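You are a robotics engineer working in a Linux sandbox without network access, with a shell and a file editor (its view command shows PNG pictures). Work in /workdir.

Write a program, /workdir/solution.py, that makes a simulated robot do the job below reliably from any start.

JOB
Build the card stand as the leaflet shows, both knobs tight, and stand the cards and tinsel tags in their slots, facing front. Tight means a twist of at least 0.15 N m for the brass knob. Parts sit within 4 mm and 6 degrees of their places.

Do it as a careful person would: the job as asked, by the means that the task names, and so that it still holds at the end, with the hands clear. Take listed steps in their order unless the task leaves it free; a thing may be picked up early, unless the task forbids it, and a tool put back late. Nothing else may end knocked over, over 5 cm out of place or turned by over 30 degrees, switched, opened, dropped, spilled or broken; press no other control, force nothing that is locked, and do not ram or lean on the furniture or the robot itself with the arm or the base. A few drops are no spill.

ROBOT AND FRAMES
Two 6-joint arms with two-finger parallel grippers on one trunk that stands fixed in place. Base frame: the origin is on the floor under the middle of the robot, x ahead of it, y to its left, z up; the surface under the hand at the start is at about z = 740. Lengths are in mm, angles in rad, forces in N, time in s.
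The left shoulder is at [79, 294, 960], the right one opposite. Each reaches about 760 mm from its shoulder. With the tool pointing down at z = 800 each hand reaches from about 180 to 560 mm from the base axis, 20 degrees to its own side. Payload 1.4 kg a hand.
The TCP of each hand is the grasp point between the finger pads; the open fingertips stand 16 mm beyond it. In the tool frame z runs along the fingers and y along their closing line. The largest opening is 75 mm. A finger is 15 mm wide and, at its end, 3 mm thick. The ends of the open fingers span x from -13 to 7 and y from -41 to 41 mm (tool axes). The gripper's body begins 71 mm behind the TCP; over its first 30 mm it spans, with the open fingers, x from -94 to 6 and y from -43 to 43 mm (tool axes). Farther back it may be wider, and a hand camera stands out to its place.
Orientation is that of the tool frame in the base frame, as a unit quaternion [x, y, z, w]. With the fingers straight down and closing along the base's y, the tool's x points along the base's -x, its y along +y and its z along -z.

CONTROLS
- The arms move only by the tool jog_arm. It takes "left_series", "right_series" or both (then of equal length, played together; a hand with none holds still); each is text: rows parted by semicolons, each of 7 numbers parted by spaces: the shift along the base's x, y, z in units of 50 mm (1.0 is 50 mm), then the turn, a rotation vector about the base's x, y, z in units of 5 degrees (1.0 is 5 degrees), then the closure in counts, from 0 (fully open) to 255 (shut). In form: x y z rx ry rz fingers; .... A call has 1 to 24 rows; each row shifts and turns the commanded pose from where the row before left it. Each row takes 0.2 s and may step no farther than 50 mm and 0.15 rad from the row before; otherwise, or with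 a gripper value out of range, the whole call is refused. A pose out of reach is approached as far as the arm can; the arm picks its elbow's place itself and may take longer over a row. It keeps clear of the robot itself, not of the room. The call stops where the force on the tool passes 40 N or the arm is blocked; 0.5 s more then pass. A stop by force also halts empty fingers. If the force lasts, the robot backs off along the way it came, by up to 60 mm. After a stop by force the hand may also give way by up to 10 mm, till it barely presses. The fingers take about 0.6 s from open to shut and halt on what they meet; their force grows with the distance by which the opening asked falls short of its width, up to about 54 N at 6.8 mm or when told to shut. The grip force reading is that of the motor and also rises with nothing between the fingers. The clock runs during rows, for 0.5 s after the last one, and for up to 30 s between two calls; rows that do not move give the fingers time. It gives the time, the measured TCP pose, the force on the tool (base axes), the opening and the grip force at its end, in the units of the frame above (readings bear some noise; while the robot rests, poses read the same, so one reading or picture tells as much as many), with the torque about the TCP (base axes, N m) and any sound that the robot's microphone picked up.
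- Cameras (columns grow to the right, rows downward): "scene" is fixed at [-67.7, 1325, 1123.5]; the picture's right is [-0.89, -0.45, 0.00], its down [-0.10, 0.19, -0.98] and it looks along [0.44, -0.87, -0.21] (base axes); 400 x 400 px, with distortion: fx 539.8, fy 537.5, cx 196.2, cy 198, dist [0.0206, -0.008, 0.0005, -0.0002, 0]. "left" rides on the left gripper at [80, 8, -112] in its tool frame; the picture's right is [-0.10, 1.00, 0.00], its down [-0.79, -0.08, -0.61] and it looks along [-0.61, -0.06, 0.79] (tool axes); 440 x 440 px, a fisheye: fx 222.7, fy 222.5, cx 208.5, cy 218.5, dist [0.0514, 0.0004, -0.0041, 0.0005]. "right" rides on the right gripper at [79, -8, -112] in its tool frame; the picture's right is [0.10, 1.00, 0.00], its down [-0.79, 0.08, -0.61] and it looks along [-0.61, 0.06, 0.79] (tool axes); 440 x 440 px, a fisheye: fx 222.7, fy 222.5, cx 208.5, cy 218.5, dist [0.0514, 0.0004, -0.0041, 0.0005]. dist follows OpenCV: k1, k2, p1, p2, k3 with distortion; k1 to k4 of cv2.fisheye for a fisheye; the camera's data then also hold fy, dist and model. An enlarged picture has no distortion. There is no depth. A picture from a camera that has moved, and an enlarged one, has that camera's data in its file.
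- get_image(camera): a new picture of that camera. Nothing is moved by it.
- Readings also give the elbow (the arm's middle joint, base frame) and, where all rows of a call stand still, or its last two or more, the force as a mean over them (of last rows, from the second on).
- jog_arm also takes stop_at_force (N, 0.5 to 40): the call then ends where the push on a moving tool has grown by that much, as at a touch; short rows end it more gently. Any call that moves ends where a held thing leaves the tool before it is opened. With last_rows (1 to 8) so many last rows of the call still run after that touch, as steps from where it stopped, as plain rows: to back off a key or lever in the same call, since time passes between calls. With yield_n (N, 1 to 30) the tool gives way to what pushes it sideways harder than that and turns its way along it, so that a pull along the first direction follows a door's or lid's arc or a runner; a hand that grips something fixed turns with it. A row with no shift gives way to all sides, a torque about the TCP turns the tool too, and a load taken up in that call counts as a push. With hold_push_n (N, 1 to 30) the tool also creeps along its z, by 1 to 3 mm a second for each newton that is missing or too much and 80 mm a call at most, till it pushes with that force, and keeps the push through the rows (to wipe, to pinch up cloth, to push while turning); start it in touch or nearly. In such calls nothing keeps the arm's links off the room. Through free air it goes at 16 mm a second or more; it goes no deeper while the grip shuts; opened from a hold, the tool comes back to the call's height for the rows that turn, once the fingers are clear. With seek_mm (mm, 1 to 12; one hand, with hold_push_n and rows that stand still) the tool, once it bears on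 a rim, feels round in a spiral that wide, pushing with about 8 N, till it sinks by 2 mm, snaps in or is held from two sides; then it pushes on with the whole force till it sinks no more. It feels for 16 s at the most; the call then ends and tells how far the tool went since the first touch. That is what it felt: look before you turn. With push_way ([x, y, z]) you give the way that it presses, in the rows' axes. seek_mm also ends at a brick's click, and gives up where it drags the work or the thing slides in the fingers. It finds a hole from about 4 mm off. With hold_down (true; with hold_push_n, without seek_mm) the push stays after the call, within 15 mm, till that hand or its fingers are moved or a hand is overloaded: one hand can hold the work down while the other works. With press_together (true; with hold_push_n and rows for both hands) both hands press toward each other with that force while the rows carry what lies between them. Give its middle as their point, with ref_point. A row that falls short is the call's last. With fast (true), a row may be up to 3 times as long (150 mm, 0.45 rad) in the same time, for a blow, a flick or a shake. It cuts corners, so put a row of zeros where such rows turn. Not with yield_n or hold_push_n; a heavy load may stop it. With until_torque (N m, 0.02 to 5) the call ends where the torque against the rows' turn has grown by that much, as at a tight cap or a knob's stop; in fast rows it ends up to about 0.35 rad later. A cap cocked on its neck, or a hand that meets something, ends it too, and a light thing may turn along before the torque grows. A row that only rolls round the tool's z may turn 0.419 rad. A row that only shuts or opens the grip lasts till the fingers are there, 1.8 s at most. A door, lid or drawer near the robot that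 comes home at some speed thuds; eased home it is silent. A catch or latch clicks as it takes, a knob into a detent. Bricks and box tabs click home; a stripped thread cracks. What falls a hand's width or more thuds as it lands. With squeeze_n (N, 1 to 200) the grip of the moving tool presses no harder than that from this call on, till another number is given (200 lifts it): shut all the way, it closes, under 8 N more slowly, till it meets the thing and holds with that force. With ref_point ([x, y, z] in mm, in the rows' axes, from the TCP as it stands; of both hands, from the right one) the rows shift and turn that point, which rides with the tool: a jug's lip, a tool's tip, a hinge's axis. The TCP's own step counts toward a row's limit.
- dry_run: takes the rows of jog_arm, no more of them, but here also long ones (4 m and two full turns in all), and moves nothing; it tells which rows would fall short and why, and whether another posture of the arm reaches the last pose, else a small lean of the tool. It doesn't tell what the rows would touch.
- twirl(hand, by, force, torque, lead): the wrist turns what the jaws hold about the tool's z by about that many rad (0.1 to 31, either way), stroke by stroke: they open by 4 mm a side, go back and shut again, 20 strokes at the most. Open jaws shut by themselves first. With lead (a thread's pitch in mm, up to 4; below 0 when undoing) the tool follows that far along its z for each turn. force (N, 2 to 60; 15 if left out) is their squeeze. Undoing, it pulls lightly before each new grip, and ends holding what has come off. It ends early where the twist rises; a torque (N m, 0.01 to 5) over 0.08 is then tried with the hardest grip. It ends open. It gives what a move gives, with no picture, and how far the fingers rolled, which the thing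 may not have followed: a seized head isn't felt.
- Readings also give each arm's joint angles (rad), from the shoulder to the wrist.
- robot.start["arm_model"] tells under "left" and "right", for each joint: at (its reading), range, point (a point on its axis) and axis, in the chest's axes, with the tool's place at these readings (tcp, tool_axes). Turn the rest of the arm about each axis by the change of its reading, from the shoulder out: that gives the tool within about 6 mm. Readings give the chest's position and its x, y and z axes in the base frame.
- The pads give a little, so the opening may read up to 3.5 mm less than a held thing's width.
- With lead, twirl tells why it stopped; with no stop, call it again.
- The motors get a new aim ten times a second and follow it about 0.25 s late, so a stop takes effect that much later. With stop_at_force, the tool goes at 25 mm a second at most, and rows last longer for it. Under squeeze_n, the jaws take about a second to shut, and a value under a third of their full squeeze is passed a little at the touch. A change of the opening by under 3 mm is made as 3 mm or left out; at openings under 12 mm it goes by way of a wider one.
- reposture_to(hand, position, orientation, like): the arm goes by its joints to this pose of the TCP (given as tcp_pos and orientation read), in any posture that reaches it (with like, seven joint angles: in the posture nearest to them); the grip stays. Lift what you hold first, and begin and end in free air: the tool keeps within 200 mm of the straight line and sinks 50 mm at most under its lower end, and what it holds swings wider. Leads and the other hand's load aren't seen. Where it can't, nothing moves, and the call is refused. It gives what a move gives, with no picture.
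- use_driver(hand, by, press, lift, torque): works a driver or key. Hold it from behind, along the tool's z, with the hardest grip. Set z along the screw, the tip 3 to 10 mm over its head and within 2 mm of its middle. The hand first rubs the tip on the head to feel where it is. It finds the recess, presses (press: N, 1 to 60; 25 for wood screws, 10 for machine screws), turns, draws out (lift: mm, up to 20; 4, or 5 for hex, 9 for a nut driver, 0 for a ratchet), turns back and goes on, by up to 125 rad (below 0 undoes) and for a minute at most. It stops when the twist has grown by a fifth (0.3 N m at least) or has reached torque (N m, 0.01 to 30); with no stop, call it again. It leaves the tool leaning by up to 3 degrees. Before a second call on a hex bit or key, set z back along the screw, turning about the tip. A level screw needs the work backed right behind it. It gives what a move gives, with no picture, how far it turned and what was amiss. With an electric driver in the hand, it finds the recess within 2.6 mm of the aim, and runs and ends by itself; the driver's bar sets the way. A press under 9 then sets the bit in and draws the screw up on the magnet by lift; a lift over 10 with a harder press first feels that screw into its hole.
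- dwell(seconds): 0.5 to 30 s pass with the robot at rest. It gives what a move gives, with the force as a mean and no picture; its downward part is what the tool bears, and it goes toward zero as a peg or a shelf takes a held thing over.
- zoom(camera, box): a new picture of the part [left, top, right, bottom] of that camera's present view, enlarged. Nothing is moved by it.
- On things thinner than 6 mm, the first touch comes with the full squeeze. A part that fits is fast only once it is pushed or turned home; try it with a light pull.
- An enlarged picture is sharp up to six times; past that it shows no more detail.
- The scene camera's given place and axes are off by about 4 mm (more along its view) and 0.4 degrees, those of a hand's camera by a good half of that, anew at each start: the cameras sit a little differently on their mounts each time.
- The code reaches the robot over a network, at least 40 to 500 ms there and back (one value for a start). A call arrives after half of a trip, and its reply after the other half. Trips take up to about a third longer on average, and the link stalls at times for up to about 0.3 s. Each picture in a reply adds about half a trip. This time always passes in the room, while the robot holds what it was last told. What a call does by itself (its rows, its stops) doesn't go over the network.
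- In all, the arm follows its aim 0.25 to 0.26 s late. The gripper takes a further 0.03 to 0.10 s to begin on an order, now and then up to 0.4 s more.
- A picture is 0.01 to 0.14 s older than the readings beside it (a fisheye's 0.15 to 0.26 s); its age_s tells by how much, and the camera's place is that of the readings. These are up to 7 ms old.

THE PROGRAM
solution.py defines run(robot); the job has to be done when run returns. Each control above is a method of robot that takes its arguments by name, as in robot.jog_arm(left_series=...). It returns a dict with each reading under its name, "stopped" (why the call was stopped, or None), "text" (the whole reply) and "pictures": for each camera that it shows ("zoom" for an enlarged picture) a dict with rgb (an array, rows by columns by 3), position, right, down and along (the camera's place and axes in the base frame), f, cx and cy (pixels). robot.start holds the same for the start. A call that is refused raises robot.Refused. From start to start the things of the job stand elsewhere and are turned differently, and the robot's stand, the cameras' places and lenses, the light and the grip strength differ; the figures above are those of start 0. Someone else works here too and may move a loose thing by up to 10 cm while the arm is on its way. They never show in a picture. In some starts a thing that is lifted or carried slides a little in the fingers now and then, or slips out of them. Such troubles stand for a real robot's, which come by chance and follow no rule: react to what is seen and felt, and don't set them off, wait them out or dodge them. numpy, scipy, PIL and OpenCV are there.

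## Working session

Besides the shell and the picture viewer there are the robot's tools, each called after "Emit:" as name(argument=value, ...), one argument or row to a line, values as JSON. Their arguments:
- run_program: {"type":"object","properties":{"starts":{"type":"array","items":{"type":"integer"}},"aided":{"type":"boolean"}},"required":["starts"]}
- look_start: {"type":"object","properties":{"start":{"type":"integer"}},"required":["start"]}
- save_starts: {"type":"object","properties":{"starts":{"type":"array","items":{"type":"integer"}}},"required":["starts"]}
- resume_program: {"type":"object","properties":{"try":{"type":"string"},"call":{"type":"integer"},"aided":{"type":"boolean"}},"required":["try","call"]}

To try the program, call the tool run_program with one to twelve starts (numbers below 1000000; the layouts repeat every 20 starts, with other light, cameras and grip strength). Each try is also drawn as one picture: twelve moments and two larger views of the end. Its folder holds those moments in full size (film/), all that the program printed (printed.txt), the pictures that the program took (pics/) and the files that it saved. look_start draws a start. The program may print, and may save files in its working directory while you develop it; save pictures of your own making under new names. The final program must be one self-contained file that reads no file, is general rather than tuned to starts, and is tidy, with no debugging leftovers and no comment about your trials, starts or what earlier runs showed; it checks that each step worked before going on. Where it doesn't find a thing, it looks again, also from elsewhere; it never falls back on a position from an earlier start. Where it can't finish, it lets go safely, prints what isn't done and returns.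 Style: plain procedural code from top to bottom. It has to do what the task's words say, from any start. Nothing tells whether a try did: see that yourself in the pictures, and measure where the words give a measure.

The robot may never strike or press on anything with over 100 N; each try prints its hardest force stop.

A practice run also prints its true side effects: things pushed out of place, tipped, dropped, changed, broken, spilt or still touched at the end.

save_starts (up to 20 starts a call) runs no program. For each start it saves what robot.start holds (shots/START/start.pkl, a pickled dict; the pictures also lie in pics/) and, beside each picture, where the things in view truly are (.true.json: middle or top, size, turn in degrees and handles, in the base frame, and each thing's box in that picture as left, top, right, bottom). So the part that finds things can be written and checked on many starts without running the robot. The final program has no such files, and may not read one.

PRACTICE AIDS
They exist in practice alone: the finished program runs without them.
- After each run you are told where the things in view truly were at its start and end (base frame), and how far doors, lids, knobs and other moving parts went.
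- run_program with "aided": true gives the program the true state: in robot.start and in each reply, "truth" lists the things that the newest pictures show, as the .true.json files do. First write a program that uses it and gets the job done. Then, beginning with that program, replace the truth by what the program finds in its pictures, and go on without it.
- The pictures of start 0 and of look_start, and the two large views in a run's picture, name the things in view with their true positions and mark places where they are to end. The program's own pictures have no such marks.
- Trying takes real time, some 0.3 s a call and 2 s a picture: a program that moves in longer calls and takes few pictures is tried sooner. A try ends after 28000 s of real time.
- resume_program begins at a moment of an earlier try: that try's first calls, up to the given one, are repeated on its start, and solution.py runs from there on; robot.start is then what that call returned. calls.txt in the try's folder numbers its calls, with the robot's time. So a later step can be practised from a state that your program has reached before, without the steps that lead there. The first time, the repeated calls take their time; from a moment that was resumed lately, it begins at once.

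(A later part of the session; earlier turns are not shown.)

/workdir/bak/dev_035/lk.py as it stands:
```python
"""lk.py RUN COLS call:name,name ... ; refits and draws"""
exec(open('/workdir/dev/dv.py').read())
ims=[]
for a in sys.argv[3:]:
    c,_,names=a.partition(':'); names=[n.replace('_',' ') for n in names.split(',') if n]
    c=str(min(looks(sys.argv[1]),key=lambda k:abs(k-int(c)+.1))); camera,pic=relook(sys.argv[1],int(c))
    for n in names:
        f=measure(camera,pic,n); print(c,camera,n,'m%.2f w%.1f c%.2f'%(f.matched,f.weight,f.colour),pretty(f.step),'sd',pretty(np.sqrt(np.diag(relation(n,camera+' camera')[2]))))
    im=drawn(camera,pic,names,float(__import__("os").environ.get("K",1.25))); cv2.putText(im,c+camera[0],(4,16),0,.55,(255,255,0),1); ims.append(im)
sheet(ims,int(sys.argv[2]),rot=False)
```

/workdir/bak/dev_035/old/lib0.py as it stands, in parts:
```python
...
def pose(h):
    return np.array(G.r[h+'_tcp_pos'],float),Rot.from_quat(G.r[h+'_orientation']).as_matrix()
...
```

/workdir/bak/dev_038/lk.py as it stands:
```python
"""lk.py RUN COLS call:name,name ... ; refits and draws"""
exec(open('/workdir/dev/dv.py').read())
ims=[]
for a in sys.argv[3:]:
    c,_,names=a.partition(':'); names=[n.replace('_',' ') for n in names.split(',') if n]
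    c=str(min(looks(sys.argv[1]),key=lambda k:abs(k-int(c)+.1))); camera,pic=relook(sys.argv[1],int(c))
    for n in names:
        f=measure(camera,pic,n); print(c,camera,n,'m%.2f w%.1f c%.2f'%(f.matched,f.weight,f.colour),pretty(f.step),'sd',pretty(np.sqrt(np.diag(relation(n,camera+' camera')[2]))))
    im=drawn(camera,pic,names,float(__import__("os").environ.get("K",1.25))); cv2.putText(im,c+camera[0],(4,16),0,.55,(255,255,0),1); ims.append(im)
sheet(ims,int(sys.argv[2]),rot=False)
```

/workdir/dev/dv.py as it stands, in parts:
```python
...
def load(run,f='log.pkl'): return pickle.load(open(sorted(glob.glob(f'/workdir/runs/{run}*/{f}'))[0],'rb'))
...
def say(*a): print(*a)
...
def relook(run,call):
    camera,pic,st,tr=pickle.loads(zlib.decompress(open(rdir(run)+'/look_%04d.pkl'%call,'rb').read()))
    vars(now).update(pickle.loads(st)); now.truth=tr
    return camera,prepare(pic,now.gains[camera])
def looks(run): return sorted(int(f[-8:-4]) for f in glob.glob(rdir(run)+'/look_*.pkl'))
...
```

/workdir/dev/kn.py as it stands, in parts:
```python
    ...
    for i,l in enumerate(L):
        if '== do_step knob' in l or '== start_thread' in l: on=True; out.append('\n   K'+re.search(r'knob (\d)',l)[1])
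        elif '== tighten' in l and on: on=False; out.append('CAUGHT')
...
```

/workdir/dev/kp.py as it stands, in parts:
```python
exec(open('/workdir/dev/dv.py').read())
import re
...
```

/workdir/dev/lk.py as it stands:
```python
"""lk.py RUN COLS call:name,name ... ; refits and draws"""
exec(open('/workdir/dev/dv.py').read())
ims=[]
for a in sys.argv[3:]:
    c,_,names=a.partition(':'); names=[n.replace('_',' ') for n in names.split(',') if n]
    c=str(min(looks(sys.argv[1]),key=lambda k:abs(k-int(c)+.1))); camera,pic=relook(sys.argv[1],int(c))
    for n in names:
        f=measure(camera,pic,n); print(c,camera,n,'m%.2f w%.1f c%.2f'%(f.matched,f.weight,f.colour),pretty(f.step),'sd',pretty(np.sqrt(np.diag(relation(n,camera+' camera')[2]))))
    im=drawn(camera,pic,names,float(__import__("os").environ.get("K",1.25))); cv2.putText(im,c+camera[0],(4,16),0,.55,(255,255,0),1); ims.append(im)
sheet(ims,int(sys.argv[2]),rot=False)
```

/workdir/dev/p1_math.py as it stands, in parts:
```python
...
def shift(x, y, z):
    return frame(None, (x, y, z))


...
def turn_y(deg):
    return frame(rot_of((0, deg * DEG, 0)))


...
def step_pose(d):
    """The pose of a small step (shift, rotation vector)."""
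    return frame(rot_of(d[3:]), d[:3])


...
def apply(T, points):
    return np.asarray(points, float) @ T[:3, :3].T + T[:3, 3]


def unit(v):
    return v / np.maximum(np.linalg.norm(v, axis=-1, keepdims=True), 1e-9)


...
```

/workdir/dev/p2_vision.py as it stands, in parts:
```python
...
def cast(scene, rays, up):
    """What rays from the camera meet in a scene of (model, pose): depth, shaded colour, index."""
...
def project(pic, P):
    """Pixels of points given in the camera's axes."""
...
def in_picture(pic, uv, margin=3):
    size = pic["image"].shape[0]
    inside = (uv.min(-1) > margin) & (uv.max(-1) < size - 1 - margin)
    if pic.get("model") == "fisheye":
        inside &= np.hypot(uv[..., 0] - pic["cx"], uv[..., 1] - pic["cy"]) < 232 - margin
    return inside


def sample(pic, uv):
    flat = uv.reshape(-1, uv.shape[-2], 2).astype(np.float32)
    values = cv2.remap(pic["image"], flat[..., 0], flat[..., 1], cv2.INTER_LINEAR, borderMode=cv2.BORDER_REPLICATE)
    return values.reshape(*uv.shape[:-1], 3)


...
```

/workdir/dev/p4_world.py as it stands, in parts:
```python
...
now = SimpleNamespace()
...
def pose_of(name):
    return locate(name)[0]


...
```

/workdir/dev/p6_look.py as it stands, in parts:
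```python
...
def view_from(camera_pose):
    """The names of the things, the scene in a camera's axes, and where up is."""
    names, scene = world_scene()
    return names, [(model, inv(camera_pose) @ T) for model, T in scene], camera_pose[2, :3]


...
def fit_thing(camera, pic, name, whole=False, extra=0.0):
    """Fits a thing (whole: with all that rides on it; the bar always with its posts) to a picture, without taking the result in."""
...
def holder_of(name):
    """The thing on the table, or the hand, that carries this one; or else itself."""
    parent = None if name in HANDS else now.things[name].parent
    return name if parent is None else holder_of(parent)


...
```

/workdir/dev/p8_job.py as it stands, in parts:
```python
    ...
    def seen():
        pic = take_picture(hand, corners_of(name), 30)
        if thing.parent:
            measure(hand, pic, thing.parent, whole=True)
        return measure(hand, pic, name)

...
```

```bash
cd /workdir/dev; cat p2_vision.py; cat dv.py
```

```text
# ---------------------------------------------------------------- models made of convex solids

def hull(points, colour, kind="solid"):
    """A convex piece. A "mark" is no obstacle, a "shiny" one shows only its outline, a "rough" one no edge."""
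    points = np.array(points, float)
    h = ConvexHull(points)
    planes = h.equations[np.unique(h.equations.round(5) + 0.0, axis=0, return_index=True)[1]]
    edges = [points[np.delete(simplex, k)] for i, simplex in enumerate(h.simplices)
             for k, j in enumerate(h.neighbors[i]) if i < j and h.equations[i, :3] @ h.equations[j, :3] < 0.999]
    return dict(points=points, planes=planes, edges=[] if kind == "rough" else edges, colour=colour, kind=kind)


def box(xs, ys, zs, colour, kind="solid"):
    return hull([(x, y, z) for x in xs for y in ys for z in zs], colour, kind)


def prism(outline, axis, ends, colour, kind="solid"):
    return hull([np.insert(np.array(p, float), axis, end) for p in outline for end in ends], colour, kind)


def around(middle, size):
    return middle - size / 2, middle + size / 2


def disc(radius, corners, y=0.0):
    return [(radius * np.cos(a), y + radius * np.sin(a)) for a in np.arange(corners) * 2 * np.pi / corners]


def make_model(pieces, blocks=None):
    """Pieces to be seen, and six-sided blocks to keep clear of (the pieces' own, if none are given)."""
    most = max(len(p["planes"]) for p in pieces)
    points = np.vstack([p["points"] for p in pieces])
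    blocks = [p if len(p["points"]) == 8 else box(*zip(p["points"].min(0), p["points"].max(0)), 0)
              for p in blocks or pieces if p["kind"] != "mark"]
    return dict(planes=np.array([p["planes"][np.arange(most) % len(p["planes"])] for p in pieces]),
                colours=np.array([p["colour"] for p in pieces], float),
                shade=np.array([0.0 if p["kind"] == "shiny" else 0.33 for p in pieces]),
                edges=np.array([e for p in pieces for e in p["edges"]]).reshape(-1, 2, 3),
                middles=np.array([p["points"].mean(0) + np.ptp(p["points"], axis=0) * t for p in pieces for t in (-0.3, 0, 0.3)]),
                low=points.min(0), high=points.max(0),
                blocks=np.array([np.vstack([b["planes"], np.insert(b["points"], 3, 1, 1)]) for b in blocks]))


def cast(scene, rays, up):
    """What rays from the camera meet in a scene of (model, pose): depth, shaded colour, index."""
    depth, colour, index = np.full(len(rays), 1e5), np.zeros((len(rays), 3)), np.full(len(rays), -1)
    for i, (model, C) in enumerate(scene):
        origin, d = inv(C)[:3, 3], rays @ C[:3, :3] + 1e-12
        a, b = (model["low"] - origin) / d, (model["high"] - origin) / d
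        near, far = np.minimum(a, b).max(1), np.maximum(a, b).min(1)
        k = np.flatnonzero((near <= far) & (far > 0) & (near < depth))
        if not len(k):
            continue
        normals = model["planes"][..., :3]
        slope = (d[k] @ normals.reshape(-1, 3).T).reshape(len(k), *normals.shape[:2]) + 3e-11
        t = -(normals @ origin + model["planes"][..., 3]) / slope
        entry = np.where(slope < 0, t, -1e9)
        first = entry.max(2)
        first[(first > np.where(slope > 0, t, 1e9).min(2)) | (first < 0)] = 1e6
        solid, row = first.argmin(1), np.arange(len(k))
        hit = first[row, solid] < depth[k]
        rise = normals[solid, entry[row, solid].argmax(1)] @ (up @ C[:3, :3])
        shaded = model["colours"][solid] * (1 + model["shade"][solid] * (rise - 1))[:, None]
        depth[k[hit]], colour[k[hit]], index[k[hit]] = first[row, solid][hit], shaded[hit], i
    return depth, colour, index


# ---------------------------------------------------------------- pictures

def prepare(picture, gain=1.0):
    """Adds the balanced, smoothed image and the camera's pose as it is read."""
    axes = np.array([picture["right"], picture["down"], picture["along"]], float).T
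    u, _, vt = np.linalg.svd(axes)
    return dict(picture, image=cv2.GaussianBlur((picture["rgb"] * gain).astype(np.float32), (0, 0), 0.6),
                pose=frame(u @ vt, picture["position"]))


def project(pic, P):
    """Pixels of points given in the camera's axes."""
    x, y, z = P[..., 0], P[..., 1], P[..., 2]
    k = pic.get("dist")
    if pic.get("model") == "fisheye":
        r = np.maximum(np.hypot(x, y), 1e-9)
        t = np.minimum(np.arctan2(r, z), 1.7)
        s = t * (1 + k[0] * t ** 2 + k[1] * t ** 4 + k[2] * t ** 6 + k[3] * t ** 8) / r
    else:
        s = 1 / np.maximum(z, 1e-3)
        if k is not None:
            r2 = np.minimum((x * x + y * y) * s * s, 0.6)
            s = s * (1 + k[0] * r2 + k[1] * r2 ** 2)
    return np.stack([pic["cx"] - 0.5 + pic["f"] * x * s, pic["cy"] - 0.5 + pic.get("fy", pic["f"]) * y * s], -1)


def in_picture(pic, uv, margin=3):
    size = pic["image"].shape[0]
    inside = (uv.min(-1) > margin) & (uv.max(-1) < size - 1 - margin)
    if pic.get("model") == "fisheye":
        inside &= np.hypot(uv[..., 0] - pic["cx"], uv[..., 1] - pic["cy"]) < 232 - margin
    return inside


def sample(pic, uv):
    flat = uv.reshape(-1, uv.shape[-2], 2).astype(np.float32)
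    values = cv2.remap(pic["image"], flat[..., 0], flat[..., 1], cv2.INTER_LINEAR, borderMode=cv2.BORDER_REPLICATE)
    return values.reshape(*uv.shape[:-1], 3)


# ---------------------------------------------------------------- fitting a model's edges to pictures

def edge_points(pic, scene, group, up, spacing=7):
    """Points on the visible edges of the group's models: how each moves across its edge in the picture
    with a step of the group's first model, the colours on its two sides, and whether these are unsure."""
    C = scene[group[0]][1]
    edges = np.concatenate([apply(inv(C) @ scene[i][1], scene[i][0]["edges"]) for i in group])
    start, span = edges[:, 0], edges[:, 1] - edges[:, 0]
    gap = max(1.5, spacing * max(np.linalg.norm(apply(C, start), axis=1).min(), 120) / pic["f"])
    counts = np.maximum(1, np.round(np.linalg.norm(span, axis=1) / gap)).astype(int)
    edge = np.repeat(np.arange(len(counts)), counts)
    part = (np.arange(len(edge)) - np.repeat(np.cumsum(counts) - counts, counts) + 0.5) / counts[edge]
    local = start[edge] + span[edge] * part[:, None]
    P, way = apply(C, local), unit(span[edge]) @ C[:3, :3].T
    uv = project(pic, P)
    along = project(pic, P + way) - uv
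    extent = np.linalg.norm(along, axis=1) * np.linalg.norm(span[edge], axis=1)
    keep = np.flatnonzero(in_picture(pic, uv) & (P[:, 2] > 10) & (extent > 3.5))
    keep = keep[cast(scene, unit(P[keep]), up)[0] > np.linalg.norm(P[keep], axis=1) - 0.4]
    rays, aside = unit(P[keep]), unit(np.cross(P[keep], way[keep]))
    (depth_minus, minus, hit_minus), (depth_plus, plus, hit_plus) = [cast(scene, unit(rays + s * aside / pic["f"]), up) for s in (-0.5, 0.5)]
    contrast = np.linalg.norm(plus - minus, axis=1) / (np.linalg.norm(plus + minus, axis=1) + 1)
    unsure = (hit_minus != hit_plus) & ((contrast < 0.06) | (np.abs(depth_plus - depth_minus) > 220))
    good = ((contrast > 0.04) | unsure) & (np.isin(hit_minus, group) | np.isin(hit_plus, group))
    keep, aside = keep[good], aside[good]
    if len(keep) < 3:
        return None
    P, uv, along = P[keep], uv[keep], unit(along[keep])
    normal = along[:, ::-1] * (-1, 1)
    slope = np.stack([((project(pic, P + 0.1 * e) - uv) * normal).sum(1) / 0.1 for e in np.eye(3)], 1)
    sign = np.sign((slope * aside).sum(1))[:, None]
    slope = slope * sign @ C[:3, :3]
    return dict(J=np.hstack([slope, np.cross(local[keep], slope)]), uv=uv, along=along, normal=normal * sign,
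                extent=extent[keep], plus=plus[good], minus=minus[good], unsure=unsure[good], local=local[keep],
                share=0.5 / np.sqrt(np.bincount(edge[keep])[edge[keep]]))


def edge_samples(pic, scene, group, up, cov):
    """The edge points, each with the strongest edges of the right colours that the picture shows across it."""
    found = edge_points(pic, scene, group, up)
    if not found:
        return None
    J, uv, along, normal, extent, plus, minus = (found[k] for k in "J uv along normal extent plus minus".split())
    reach = int(np.clip(3 * np.sqrt(np.percentile((J @ cov * J).sum(1), 90)) + 4, 6, 70))
    line = uv[:, None] + normal[:, None] * np.arange(-reach, reach + 1)[:, None]
    width = np.minimum(extent / 4, 2.5)[:, None, None] * along[:, None]
    rgb = sum(sample(pic, line + s * width) for s in (-1, -0.5, 0, 0.5, 1)) / 5
    shading = 0.12 * (plus[:, :, None] * plus[:, None] + minus[:, :, None] * minus[:, None])
    noise = (0.004 * (plus + minus).sum(1) ** 2 / 3 + 20)[:, None, None] * np.eye(3)
    weights = unit(np.linalg.solve(shading + noise, (plus - minus)[..., None])[..., 0])
    change = np.gradient(rgb, axis=1)
    response = np.where(found["unsure"][:, None], np.linalg.norm(change, axis=2), (change * weights[:, None]).sum(2))
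    level = gaussian_filter1d(np.linalg.norm(rgb, axis=2), 3, axis=1) + 40
    strength = np.clip((response / level - 0.006) / 0.05, 0, None)
    left, right = np.roll(response, 1, 1), np.roll(response, -1, 1)
    peak = (response > left) & (response >= right) & in_picture(pic, line, 1)
    peak[:, [0, -1]] = False
    strength = np.where(peak, strength / (1 + strength), 0)
    offset = np.arange(-reach, reach + 1) + (right - left) / np.maximum(2 * (2 * response - left - right), 1e-6) * peak
    best = np.argsort(-strength, axis=1)[:, :8]
    return dict(found, offset=np.take_along_axis(offset, best, 1), strength=np.take_along_axis(strength, best, 1))


def edge_match(found, moved, sigma):
    """How well each sample, moved by so many pixels, lies on an edge, and where that edge is."""
    pull = found["strength"] * np.exp(-0.5 * ((found["offset"] - moved[:, None]) / sigma) ** 2)
    total = pull.sum(1)
    return total, (pull * found["offset"]).sum(1) / (total + 1e-9)


def slide_to_edges(found, d, mean, prior, sigmas):
    """Moves the step d to the nearest good match of the edges; gives it with its information and score."""
    J = found["J"]
    for sigma in sigmas:
        total, goal = edge_match(found, J @ d, sigma)
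        weight = total / (total + 0.15) * found["share"] / sigma ** 2
        information = J.T @ (J * weight[:, None])
        d = np.linalg.solve(information + prior, J.T @ (weight * goal) + prior @ mean)
    total = edge_match(found, J @ d, 1.0)[0]
    score = (np.log1p(np.minimum(total, 1) / 0.15) * found["share"]).sum() - 0.5 * (d - mean) @ prior @ (d - mean)
    return d, information, score


def search_starts(found, mean, cov, count):
    """The best of many steps drawn from the prior."""
    J = found["J"]
    pick = np.unique(np.linspace(0, len(J) - 1, 300).astype(int))
    scale = np.sqrt((J @ cov * J).sum(1).mean())
    sigma = max(1.0, scale / 4)
    grid = np.arange(-80, 81)
    table = found["strength"][pick, :, None] * np.exp(-0.5 * ((found["offset"][pick, :, None] - grid) / sigma) ** 2)
    table = np.log1p(table.max(1) / 0.15) * found["share"][pick, None] * len(J) / len(pick)
    draws = np.random.default_rng(0).standard_normal((6000 if scale > 3 else 600, 6))
    steps = mean + 1.2 * draws @ np.linalg.cholesky(cov).T
    cells = np.clip(np.round(steps @ J[pick].T).astype(int) + 80, 0, 160)
    score = table[np.arange(len(pick)), cells].sum(1) - 0.3 * (draws ** 2).sum(1)
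    return [np.zeros(6)] + list(steps[np.argsort(-score)[:count]]), sigma


def fit_model(pics, scene, group, up, cov):
    """Fits a rigid group of the scene to pictures from one place. Gives the step from its expected pose,
    what the pictures tell of that step, the share of edge points that lie on an edge, and their weight."""
    expected = scene[group[0]][1]
    cov = cov + spread(0.02, 0.01)
    C, prior, window = expected, np.linalg.inv(cov), cov
    for stage in range(4):
        moved = [(model, C @ inv(expected) @ T if i in group else T) for i, (model, T) in enumerate(scene)]
        parts = [p for p in (edge_samples(pic, moved, group, up, window) for pic in pics) if p]
        if not parts:
            return np.zeros(6), np.zeros((6, 6)), 0.0, 0
        found = {key: np.concatenate([p[key] for p in parts]) for key in parts[0]}
        mean = pose_step(inv(C) @ expected)
        starts, sigma = search_starts(found, mean, cov, 10) if stage == 0 else ([np.zeros(6)], 2.0 if stage == 1 else 1.0)
        sigmas = list(np.geomspace(sigma, 1.0, 6)) + [0.8, 0.7, 0.7]
        d, information, _ = max((slide_to_edges(found, s, mean, prior, sigmas) for s in starts), key=lambda r: r[2])
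        C = C @ step_pose(d)
        window = cov * 0.05
        if stage and np.abs(found["J"] @ d).mean() < 0.4:
            break
    total = edge_match(found, found["J"] @ d, 0.8)[0]
    matched = ((total > 0.08) * found["share"]).sum() / found["share"].sum()
    return pose_step(inv(expected) @ C), information, matched, found["share"].sum()


# ---------------------------------------------------------------- colours, and the search for a thing on the table

def seen_colours(pic, scene, index, up, count=400):
    """The expected and the true colours of points on a model, as far as they are in view."""
    model, C = scene[index]
    rays = unit(apply(C, np.random.default_rng(0).uniform(model["low"], model["high"], (count, 3))))
    uv = project(pic, rays)
    _, expected, hit = cast(scene, rays, up)
    keep = in_picture(pic, uv) & (hit == index) & (rays[:, 2] > 0)
    return expected[keep], sample(pic, uv[None])[0][keep]


def colour_match(seen, expected):
    """From 0 to 1: hue counts for much, brightness for little."""
    red, green, blue = np.moveaxis(np.log((seen + 12) / (expected + 12)), -1, 0)
    level = (red + green + blue) / 3
    return np.exp(-((red - level) ** 2 + (green - level) ** 2 + (blue - level) ** 2) / 0.08 - level ** 2 / 0.8)


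def template(group, eye):
    """Of a group of (model, pose) as seen from a point: points on level edges with their headings,
    and points on faces with their colours."""
    scene, up = [(model, shift(*-eye) @ T) for model, T in group], np.array([0, 0, 1.0])
    edges = np.concatenate([apply(T, model["edges"]) for model, T in group])
    lengths = np.linalg.norm(edges[:, 1] - edges[:, 0], axis=1)
    edges = edges[(np.abs(edges[:, 0, 2] - edges[:, 1, 2]) < 0.1) & (lengths > min(12, lengths.max() / 4))]
    rim = np.array([[*(a + (b - a) * t), np.arctan2(b[1] - a[1], b[0] - a[0])] for a, b in edges
                    for t in np.linspace(0, 1, 2 + int(np.sqrt(np.linalg.norm(b - a)) / 2))[1:-1]])
    rays = rim[:, :3] - eye
    rim = rim[cast(scene, unit(rays), up)[0] > np.linalg.norm(rays, axis=1) - 0.5]
    rng = np.random.default_rng(0)
    rays = unit(np.vstack([apply(T, [*rng.uniform(m["low"], m["high"], (4 + 20 // len(group), 3)), *m["middles"]])
                           for m, T in scene]))
    depth, colours, hit = cast(scene, rays, up)
    return rim, (eye + rays * depth[:, None])[hit >= 0], colours[hit >= 0]


def search_plane(pic, camera, pattern, middle, reach, headings, count):
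    """The likeliest places and headings of a template on the table, within reach of a point."""
    rim, face, colours = pattern
    cell, inner = 4.0, int(reach / 4)
    border = int(np.linalg.norm(np.vstack([rim[:, :2], face[:, :2]]), axis=1).max() / cell) + 2
    steps = np.arange(-inner - border, inner + border + 1) * cell
    grid = np.stack(np.meshgrid(middle[0] + steps, middle[1] + steps, indexing="ij"), -1)

    @lru_cache(maxsize=None)
    def flattened(level):
        P = apply(inv(camera), np.insert(grid, 2, TABLE_Z + 7 * level, 2)).astype(np.float32)
        uv = project(pic, P)
        rgb = sample(pic, uv)
        return rgb, in_picture(pic, uv), np.gradient(np.log(rgb + 20), axis=(0, 1))

    @lru_cache(maxsize=None)
    def edges_along(level, way):
        _, inside, (gx, gy) = flattened(level)
        sine, cosine = np.sin(way * np.pi / 12), np.cos(way * np.pi / 12)
        across, along = (np.sqrt(cv2.transform(g * g, np.ones((1, 3)))) for g in (gy * cosine - gx * sine, gx * cosine + gy * sine))
        return cv2.GaussianBlur(np.clip(across - 0.5 * along, 0, 0.15) / 0.15 * inside, (0, 0), 0.8)

    @lru_cache(maxsize=None)
    def likeness(level, colour):
        rgb, inside, _ = flattened(level)
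        return cv2.GaussianBlur(colour_match(rgb, np.array(colour, np.float32)) * inside, (0, 0), 0.8)

    tints = [likeness(round(p[2] / 7), tuple(np.round(c / 8) * 8)) for p, c in zip(face, colours)]
    scores = np.zeros((len(headings), 2 * inner + 1, 2 * inner + 1), np.float32)
    for score, angle in zip(scores, headings):
        lines = [edges_along(round(p[2] / 7), round((p[3] + angle * DEG) * 12 / np.pi) % 12) for p in rim]
        for layers, points in ((lines, rim), (tints, face)):
            cells = np.round(apply(turn_z(angle), points[:, :3])[:, :2] / cell).astype(int) + border
            score += sum(layer[i:i + len(score), j:j + len(score)] for layer, (i, j) in zip(layers, cells)) / len(points)
    peaks = np.argwhere(scores == maximum_filter(scores, (5, 7, 7)))
    peaks = peaks[np.argsort(-scores[tuple(peaks.T)])[:count]]
    return [(scores[a, i, j], shift(*grid[border + i, border + j], TABLE_Z) @ turn_z(headings[a])) for a, i, j in peaks]
import glob,pickle,time,json,sys
for _f in sorted(glob.glob('/workdir/dev/p[1-9]_*.py')): exec(compile(open(_f).read(),_f,'exec'))
from PIL import Image
np.set_printoptions(precision=2,suppress=True,linewidth=170)
def load(run,f='log.pkl'): return pickle.load(open(sorted(glob.glob(f'/workdir/runs/{run}*/{f}'))[0],'rb'))
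def overlay(pic,scene,groups,up,k=2):
    im=cv2.resize(pic['rgb'],None,fx=k,fy=k,interpolation=cv2.INTER_CUBIC)
    for w in groups:
        f=edge_samples(pic,scene,w,up,spread(.01,.01))
        if not f: continue
        tot,_=edge_match(f,np.zeros(len(f['uv'])),0.8)
        for uv,t in zip(f['uv'],tot):
            cv2.circle(im,tuple(np.round(((uv+.5)*k-.5)*8).astype(int)),7,(0,255,0) if t>.08 else (255,0,255),-1,cv2.LINE_AA,3)
    return im
def sheet(ims,cols,path='/workdir/pics/a.png',rot=True):
    h=max(i.shape[0] for i in ims); w=max(i.shape[1] for i in ims)
    W=np.zeros((h*((len(ims)+cols-1)//cols),w*cols,3),np.uint8)
    for n,i in enumerate(ims): W[n//cols*h:n//cols*h+i.shape[0],n%cols*w:n%cols*w+i.shape[1]]=i[::-1,::-1] if rot else i
    Image.fromarray(W).save(path)
def ray(pic,C,u,v,rot=True):
    if rot: u,v=439-u,439-v
    x=(u+.5-pic['cx'])/pic['f']; y=(v+.5-pic['cy'])/pic.get('fy',pic['f'])
    if pic.get('model')=='fisheye':
        r=np.hypot(x,y); t=r; k=pic['dist']
        for _ in range(9): t=r/(1+k[0]*t**2+k[1]*t**4+k[2]*t**6+k[3]*t**8)
        x,y=x/r*np.tan(t),y/r*np.tan(t)
    W=inv(C); return W[:3,3],W[:3,:3]@unit(np.array([x,y,1]))
def onplane(r,ax,val): o,d=r; return (o+d*(val-o[ax])/d[ax]).round(1)
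def truth(s):
    seen={}
    for c in ['scene','left','right']:
        for t in json.load(open(f'/workdir/shots/{s%20}/pics/000_{c}.true.json'))['things']: seen[(t['name'],tuple(t['centre']))]=t
    T=list(seen.values()); g=lambda n:sorted([t for t in T if t['name']==n],key=lambda t:t['centre'][0])
    b=g('stand base')[0]; sd=g('stepped side')[0]; po=g('post')
    o=dict(base=shift(*b['centre'][:2],740)@turn_z(b['yaw']+90),rack=shift(*sd['centre'][:2],740)@turn_z(sd['yaw']+90))
    a,c=np.array(po[0]['centre']),np.array(po[1]['centre']); m=(a+c)/2
    o['post tray']=shift(m[0],m[1],740)@turn_z(np.arctan2(*(c-a)[1::-1])/DEG); o['all']=T
    for n,k in(('red rail',)*2,('green rail',)*2,('blue rail',)*2,('top bar','bar')):
        t=g(n)[0]; o[k]=shift(*t['centre'])@turn_z(t['yaw']-90)@shift(0,0,-10 if k=='bar' else -13)
    return o
def fmt(T): return '(%.1f %.1f %.1f | %.1f)'%(*T[:3,3],heading(T))
import zlib
def say(*a): print(*a)
def pretty(step): return "[%5.1f %5.1f %5.1f |%5.1f %5.1f %5.1f]" % tuple(step / [1, 1, 1, DEG, DEG, DEG])
def rdir(run): return sorted(glob.glob(f'/workdir/runs/{run}*'))[0]
def thaw(run,call): vars(now).update(pickle.load(open(rdir(run)+'/state_%04d.pkl'%call,'rb')))
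def relook(run,call):
    camera,pic,st,tr=pickle.loads(zlib.decompress(open(rdir(run)+'/look_%04d.pkl'%call,'rb').read()))
    vars(now).update(pickle.loads(st)); now.truth=tr
    return camera,prepare(pic,now.gains[camera])
def looks(run): return sorted(int(f[-8:-4]) for f in glob.glob(rdir(run)+'/look_*.pkl'))
def drawn(camera,pic,names,k=1.5):
    all_names,scene,up=view_from(pose_of(camera+' camera'))
    im=overlay(pic,scene,[[all_names.index(n)] for n in names],up,k)
    return im if camera=='scene' else im[::-1,::-1].copy()
def who(hand,q,opening,load=None):
    links=arm_links(hand,q,opening); out=[]
    items=[(n,placed(n)) for n,t in now.things.items() if t.kind and t.parent not in HANDS]+list(zip(('table','trunk','leaflet','tub'),now.furniture))
    parts=[('%s%d'%(n,i),b[None]) for n,l in zip(('hand','wrist','fore','upper'),links[:3]) for i,b in enumerate(blocks_of([l]))]
    if load: parts+=[('load',blocks_of([(load[0],links[0][1]@load[1])]))]
    out=[(round(gap(b,blocks_of([it])),1),p,n) for p,b in parts for n,it in items]
    return sorted(out)[:4]
```

```bash
cd /workdir/dev; awk '$1<=12' ../runs/038_start96/say.txt | sed 's/  */ /g; s/\[ /[/g' | cut -c1-130 | head -20; python3 -c "
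exec(open('dv.py').read()); print(looks('038_start96')[:12], [k for k in looks('038_start96') if 244<k<262])"; K=1.0 python3 lk.py 038_start96 3 4: 247:bar 249:bar 256:bar 257:bar 269:bar
```

```text
 4 l base m0.98 w31.4 c0.92 [-7.6 1.2 -2.2 | 0.3 0.2 0.3] 
 6 r base m0.90 w49.5 c0.91 [-10.0 2.0 -1.9 | 0.9 1.3 0.2] 
 8 r base m0.90 w59.2 c0.91 [-0.3 1.5 2.5 | 0.4 -0.1 -0.1] 
 8 r rack m0.79 w218.0 c0.70 [0.4 0.1 -3.4 | 0.1 -0.4 -0.0] 
 10 r rack m0.84 w232.5 c0.71 [-0.9 2.0 0.4 | 0.1 0.1 -0.5] 
 10 greenness [1. 1. 0. 7.5 0. 6.4 0. ]
 12 r rack m0.83 w273.8 c0.66 [0.0 -1.1 0.1 | -0.4 0.3 0.0] 
 12 greenness [6.8 0. 0. 7.5 0. 6.4 0. ]
 12 slide base [array([455. , 70.8])]
[2, 4, 6, 8, 10, 12, 14, 16, 32, 34, 41, 42] [245, 247, 249, 256, 257]
247 left bar m0.65 w32.1 c0.65 [  0.6  -1.3   0.1 |  0.2   1.4   0.8] sd [  2.1   1.3   0.6 |  0.2   1.7   0.7]
249 left bar m0.98 w7.4 c0.75 [  0.4   0.8  -0.4 | -0.2  -0.2   1.1] sd [  0.4   1.4   1.1 |  0.3   1.7   0.2]
256 left bar m0.90 w7.0 c0.56 [  0.1  -0.1  -1.2 | -0.2  -0.0   0.1] sd [  0.3   2.6   1.7 |  1.3   0.7   0.2]
257 right bar m0.97 w10.8 c0.58 [  0.7  -1.9  -0.8 |  1.0   0.1  -0.2] sd [  1.1   2.1   0.3 |  0.2   0.7   0.3]
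269 left bar m0.61 w19.2 c0.88 [ -0.6   1.4  -0.4 | -0.0  -0.1   0.2] sd [  1.4   0.6   1.1 |  0.4   0.7   0.6]
```

View /workdir/pics/a.png

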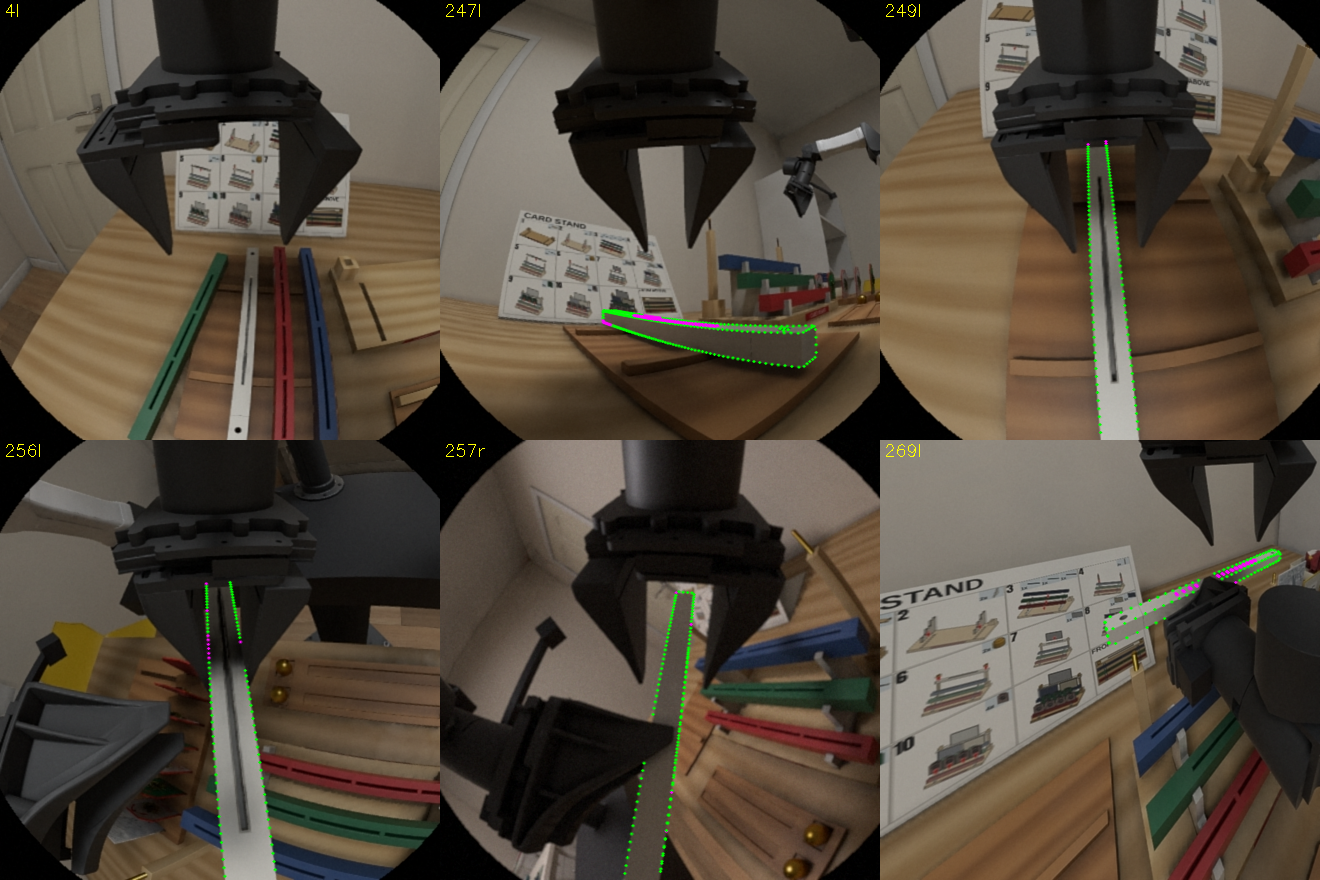

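```bash
cd /workdir/dev; cat > sl.py <<'EOF'
exec(open('/workdir/dev/dv.py').read())
import re
def slot_depths(camera, pic, name):
    names, scene, up = view_from(pose_of(camera + " camera"))
    (model, C), depths = scene[names.index(name)], []
    for k in range(4):
        face = C @ shift(0, 0, model["high"][2] / 2) @ turn_y(90 * k) @ shift(0, 0, 11 if k % 2 else model["high"][2] / 2)
        points = apply(face, [(x, s * y, 0) for y in (12, 21, 30, 50, 60, 70) for s in (-1, 1) for x in (-7, 7, -2, -1, 0, 1, 2)])
        uv = project(pic, points)
        shown = in_picture(pic, uv) & (cast(scene, unit(points), up)[0] > np.linalg.norm(points, axis=1) - 1)
        uv, shown = uv.reshape(12, 7, 2), shown.reshape(12, 7).all(1)
        way=unit(project(pic, points[::7]+face[:3,1])-uv[:,0]); d=uv[:,1]-uv[:,0]
        wide=np.abs(d[:,0]*way[:,1]-d[:,1]*way[:,0])
        level = sample(pic, uv).sum(2)[shown & (wide > 5)]
        depths.append((1 - np.median(level[:, 2:].min(1) / level[:, :2].min(1)),np.median(wide),len(level)) if len(level) > 3 else (np.nan,0,0))
    return np.array(depths)
rows=[]
for d in sorted(glob.glob('/workdir/runs/03[458]_*')):
    run=d.split('/')[-1]; L=looks(run); seen=set()
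    for l in open(d+'/say.txt'):
        if '== do_step knob' in l: break
        m=re.match(r' *(\d+)    ([lr]) (bar|\w+ rail) +m',l)
        if m and 'BAD' not in l and int(m[1]) in L:
            key=(m[3],m[2]); n=sum(1 for s in seen if s[:2]==key)
            if n>=3: continue
            seen.add(key+(m[1],))
            camera,pic=relook(run,int(m[1])); name=m[3]
            if holder_of(name)=='base': continue
            f=fit_thing(camera,pic,name)
            if not f.good: continue
            now.things[name].pose=now.things[name].pose@step_pose(f.step)
            rows.append((run,int(m[1]),name,camera,now.things[name].parent,f.matched,slot_depths(camera,pic,name)))
pickle.dump(rows,open('/tmp/sl.pkl','wb'))
EOF
time python3 sl.py; python3 - <<'EOF'
import pickle,numpy as np
np.set_printoptions(precision=2,suppress=True,linewidth=170)
rows=pickle.load(open('/tmp/sl.pkl','rb')); print(len(rows))
for name in ('bar','red rail','green rail','blue rail'):
    D=np.array([r[6][:,0] for r in rows if r[2]==name])
    print(name,'top',np.isfinite(D[:,0]).sum(),np.nanpercentile(D[:,0],[0,5,10,25,50,90]),'others',np.isfinite(D[:,1:]).sum(),np.nanpercentile(D[:,1:],[0,50,90,95,99,100]))
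for r in rows:
    D=r[6]
    if D[0,0]<0.12 or np.nanmax(np.append(D[1:,0],0))>0.1: print(r[0],r[1],r[2],r[3][0],r[4],'m%.2f'%r[5],D[:,0],D[:,1].round())
EOF
```

```text
607
bar top 70 [0.31 0.35 0.37 0.53 0.59 0.82] others 90 [-0.08 -0.01  0.    0.    0.62  0.63]
red rail top 152 [0.23 0.31 0.33 0.49 0.63 0.84] others 80 [-0.14 -0.05 -0.02 -0.01  0.05  0.15]
green rail top 129 [0.3  0.47 0.52 0.63 0.72 0.87] others 82 [-0.12 -0.04 -0.01 -0.    0.01  0.02]
blue rail top 124 [0.15 0.28 0.31 0.51 0.66 0.82] others 79 [-0.15 -0.03 -0.01  0.    0.09  0.4 ]
038_start105 83 red rail l None m0.82 [0.26  nan  nan 0.15] [ 6.  0.  0. 10.]
038_start96 249 bar l None m0.98 [ nan  nan 0.62  nan] [ 0.  0. 18.  0.]
038_start96 256 bar l left m0.90 [ nan  nan 0.63  nan] [ 0.  0. 23.  0.]
038_start99 141 blue rail l None m0.70 [  nan -0.02  0.4    nan] [ 0.  6. 11.  0.]
real	0m38.800s
user	1m14.220s
sys	0m0.704s
```

```bash
cd /workdir/dev; cat ed.py; cat > gl.sh <<'EOF'
#!/bin/bash
# gl.sh RUN "step name": glides, troubles and checks of one step
f=$(ls -d /workdir/runs/$1*)/say.txt
awk -v n="$2" '/== do_step/{on=index($0,"do_step " n " ")>0} on' $f | grep "glide\|TROUBLE\|seated\|close_on\|== insert" | sed 's/  */ /g; s/\[ /[/g; s/ t=.*//; s/glide //' | cut -c1-120 | head -${3:-40}
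EOF
chmod +x gl.sh; for s in 100 103 105; do echo "-- $s"; ./gl.sh 038_start$s "winter card" 32; done
```

```text
def sub(f,a,b,n=1):
    s=open(f).read(); assert s.count(a)>=1,(f,a); open(f,'w').write(s.replace(a,b) if n==0 else s.replace(a,b,n))
def cut(f,a,b,new):
    s=open(f).read(); i=s.index(a); j=s.index(b,i) if b else len(s); open(f,'w').write(s[:i]+new+s[j:])
-- 100
 665 close_on right winter card pad [0. 0. 113.] z [0. 0. -1.]
 676 close_on left winter card pad [0. 75. 57.1] z [0. -1. -0.3]
 681 == insert left winter card
 694 [2.4 81.1 15.1 | -4.7 -0.9 -0.5] [29.8 15.1] [2.6, 1.8, 3.4]
 695 [1.7 -1.8 27.9 | -0.3 -0.3 -0.2] [28.4 27.4] [-2.5, -0.9, -1.5]
 700 [2.8 82.7 14.4 | -4.4 -1.3 -0.6] [27.9 14.4] [-2.8, -0.1, 1.8]
 701 [2.2 -2.2 31.9 | -0.6 -0.6 -0.1] [32.8 31.1] [-5.3, -1.5, -1.4]
 707 [-0.4 82.7 6.0 | -3.6 0.7 0.1] [17.3 6. ] [0.7, 0.7, 0.0]
 708 [0.3 90.5 9.4 | -0.3 0.2 0.2] [10.5 9.4] [-5.1, -0.8, -1.7]
 709 [-0.8 -3.3 4.4 | -0.6 0.2 -0.2] [5.3 3.4] [3.0, 1.3, 2.1]
 711 seated? winter card [-0.7 -5.4 6.3 | -2.4 0.2 -0.3] [10.1 2.6]
 712 [4.1 -2.7 32.1 | -0.5 -1.2 -0.1] [32.9 31.3] [-3.3, 0.2, -1.4]
 725 [-0.3 84.9 5.5 | -3.4 0.7 -0.0] [16. 5.5] [0.3, 0.8, 0.0]
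 726 [0.5 91.2 8.7 | -0.1 0.2 0.0] [9. 8.7] [-3.6, -1.4, -1.4]
 727 [0.1 -0.6 2.9 | -1.1 0.5 -0.0] [4.7 1.2] [1.4, 2.3, 2.3]
 729 seated? winter card [-0.2 -1.1 5.7 | -3.6 0.5 0.1] [11.3 0.2]
 730 [2.4 -1.0 27.3 | -0.5 -0.3 -0.2] [28. 26.5] [-3.7, -1.0, -1.2]
 735 [-0.6 83.3 3.6 | -3.6 0.3 0.1] [14.7 3.6] [3.1, 2.4, 0.6]
 736 [3.5 92.7 8.4 | 0.1 -0.9 0.4] [8.2 8.4] [-2.6, 0.2, -0.2]
 737 [3.1 -3.2 9.6 | -1.1 -1.4 -0.1] [11.2 7.9] [-0.2, -0.8, 3.0]
 739 seated? winter card [3.0 -2.6 10.3 | -1.4 -1.5 -0.1] [12.5 8.1]
 740 [2.1 -2.5 26.6 | -0.4 -0.6 -0.2] [27.3 25.9] [-4.0, -0.7, -1.9]
 747 [-0.2 82.6 3.7 | -3.4 0.7 -0.0] [14.1 3.7] [-2.2, 0.1, 0.0]
 748 [6.7 91.6 11.4 | -0.0 -1.1 0.4] [11.5 11.4] [-5.1, -0.8, -1.4]
 749 [10.4 98.5 1.9 | 1.4 -1.0 1.5] [-2.5 1.9] [0.8, 1.3, 0.1]
 750 [10.7 2.1 -7.3 | 0.9 -1.4 0.7] [-8.6 -6. ] [0.4, 0.0, -0.1]
 752 seated? winter card [12.1 2.9 -7.2 | 0.9 -1.3 1.1] [-8.5 -5.9]
 753 [6.5 -1.3 28.8 | 0.2 -1.2 0.2] [28.4 29.1] [-4.3, -0.8, -1.9]
 753 TROUBLE winter card the winter card does not go in
 756 == insert left winter card
 769 [0.0 83.8 3.4 | -3.5 -0.1 -0.3] [14.2 3.4] [-4.3, -1.4, -2.1]
 770 [1.5 91.4 7.2 | -0.2 -0.0 -0.1] [7.8 7.2] [-4.8, -0.4, -0.4]
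-- 103
 799 close_on right winter card pad [0. 0. 113.] z [0. 0.3 -1. ]
 808 close_on left winter card pad [0. 44.5 113. ] z [0. -1. -0.3]
 818 close_on right winter card pad [0. -75. 57.1] z [0. 1. -0.3]
 823 == insert right winter card
 837 [2.7 -83.1 14.3 | 3.9 -1.2 0.4] [14.3 26.3] [0.9, 0.6, 2.4]
 838 [1.0 1.7 25.7 | 0.3 -0.3 0.2] [25.3 26. ] [-3.2, -1.3, -1.7]
 844 [-1.2 -83.8 8.8 | 3.3 -0.0 0.2] [8.8 19.2] [-0.3, -0.1, 1.5]
 845 [-0.4 -89.0 10.0 | 0.6 -0.1 0.1] [10. 11.9] [-4.5, -0.1, -1.6]
 846 [0.4 -89.9 8.0 | 0.5 -0.3 0.2] [8. 9.5] [-4.1, -0.6, -1.5]
 847 [-2.6 3.1 5.6 | 1.1 -0.6 0.9] [3.9 7.3] [1.4, -1.2, 1.4]
 849 seated? winter card [-2.1 3.3 7.8 | 2.5 -0.8 0.9] [3.9 11.8]
 850 [2.0 3.1 32.0 | 0.6 -1.1 0.2] [31.1 33. ] [-4.8, -1.2, -1.5]
 855 [0.2 -85.4 7.5 | 3.3 0.0 0.2] [7.5 17.8] [-4.2, -0.2, 0.0]
 856 [3.0 -91.7 10.6 | 0.4 -0.2 -0.2] [10.6 11.8] [-1.5, -1.2, -1.8]
 857 [7.5 -98.3 9.0 | -0.2 -0.2 -1.4] [9. 8.4] [-4.5, -1.8, -0.9]
 858 [7.7 -2.2 10.1 | 0.6 -1.7 -0.2] [9.1 11.1] [4.1, -1.0, 2.8]
 860 seated? winter card [7.8 -2.4 10.4 | 0.3 -1.8 -0.2] [9.9 10.9]
 861 [3.9 -0.7 25.4 | 0.2 -0.4 -0.2] [25.1 25.7] [-8.0, -1.7, -2.5]
 874 [0.1 -84.0 9.1 | 3.8 -0.2 0.4] [9.1 20.9] [2.4, 0.0, 2.9]
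 875 [-0.2 -87.4 9.1 | 1.4 -0.4 0.8] [9.1 13.5] [-4.0, -0.4, -1.0]
 876 [0.8 -89.6 7.1 | 0.8 -0.1 0.5] [7.1 9.7] [-5.2, -1.1, -0.6]
 877 [-2.6 3.9 4.4 | 1.2 -0.2 1.0] [2.6 6.3] [1.7, -1.0, 1.9]
 879 seated? winter card [-2.7 3.2 6.0 | 2.3 -0.3 1.1] [2.5 9.5]
 880 [2.5 3.8 26.5 | 0.5 -0.7 0.4] [25.7 27.3] [-3.1, -1.1, -2.0]
 885 [-0.3 -83.3 10.6 | 4.0 -0.7 0.5] [10.6 23. ] [-1.2, -0.7, 2.1]
 886 [-0.3 -86.9 10.7 | 1.3 -1.0 0.9] [10.7 14.7] [-6.2, -0.5, -2.4]
 887 [-0.4 -88.3 6.2 | 0.6 -0.5 0.6] [6.2 8.1] [-5.2, -0.7, -1.5]
 888 [-2.7 3.7 3.3 | 1.0 -1.0 0.9] [1.7 4.9] [1.4, 0.0, 2.7]
 890 seated? winter card [-2.4 2.4 3.4 | 0.9 -0.9 0.9] [2. 4.8]
 894 seated? winter card [-2.5 1.9 0.6 | 0.2 -2.8 0.6] [0.2 0.9]
1188 seated? winter card [-0.4 -0.2 0.3 | 0.4 -2.5 0.0] [-0.3 0.9]
-- 105
 656 close_on right winter card pad [0. 0. 113.] z [0. 0.3 -1. ]
 666 close_on left winter card pad [0. 44.5 113. ] z [0. -1. -0.3]
 677 close_on right winter card pad [0. -44.5 113. ] z [0. 1. -0.3]
 682 == insert right winter card
 696 [-0.9 -83.8 1.6 | 3.2 0.3 -0.0] [1.6 11.6] [-4.8, -0.9, -1.8]
 697 [1.9 -92.6 6.4 | 0.3 -0.1 -0.8] [6.4 7.2] [-4.0, -1.7, -2.0]
 698 [4.7 3.7 5.6 | 0.7 -1.3 0.0] [4.6 6.7] [-2.0, -0.5, 0.3]
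 700 seated? winter card [4.4 4.2 6.2 | 0.7 -1.4 -0.1] [5. 7.3]
 701 [2.0 2.6 29.1 | 0.5 -0.7 0.3] [28.4 29.8] [-4.0, -1.4, -1.8]
 708 [-0.2 -83.4 4.6 | 3.3 0.2 0.0] [4.6 14.7] [1.5, 0.3, 0.5]
 709 [1.3 -91.7 7.5 | 0.1 0.3 -0.9] [7.5 7.6] [-6.4, -2.2, -2.2]
 710 [3.8 2.2 6.8 | 0.6 -0.8 -0.1] [5.9 7.7] [2.6, 0.0, 3.1]
 712 seated? winter card [3.6 2.4 6.6 | 0.5 -1.1 -0.2] [5.8 7.5]
 713 [3.2 3.5 31.3 | 0.6 -1.1 -0.0] [30.3 32.2] [-4.9, -1.7, -2.4]
 721 [2.5 -83.8 6.4 | 3.4 -0.5 0.3] [6.4 17. ] [-1.3, -0.5, 0.0]
 722 [3.5 -93.5 7.2 | 0.1 -0.0 -0.8] [7.2 7.5] [-6.6, -2.1, -2.7]
 723 [5.3 1.1 6.8 | 0.6 -1.1 0.1] [5.9 7.8] [-1.6, -1.1, 2.4]
 725 seated? winter card [5.8 0.5 7.0 | 0.3 -1.4 -0.1] [6.5 7.5]
 726 [3.1 1.2 28.3 | 0.5 -0.9 0.2] [27.5 29.1] [-5.6, -1.7, -2.8]
 738 [4.6 -80.1 13.2 | 4.2 -1.0 0.5] [13.2 26.2] [2.5, 0.1, 3.6]
 739 [1.3 1.5 25.4 | 0.2 -0.1 0.0] [25.1 25.7] [-4.4, -0.9, -3.6]
 746 [-1.0 -84.3 3.8 | 3.3 0.1 -0.0] [3.8 14. ] [-0.3, 0.1, 0.0]
 747 [-1.7 -90.7 7.0 | 0.5 0.2 -0.3] [7. 8.6] [-6.0, -2.4, -2.4]
 748 [-1.1 0.2 -0.3 | 0.4 -0.0 -0.1] [-0.9 0.3] [-1.8, -1.6, 0.6]
 750 seated? winter card [-0.8 1.1 0.4 | 0.8 0.1 -0.1] [-0.9 1.6]
 754 seated? winter card [-1.2 0.1 1.2 | 0.2 2.8 -0.1] [0.9 1.6]
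1040 seated? winter card [-0.6 -0.1 0.4 | 0.2 2.6 -0.1] [0. 0.8]
```

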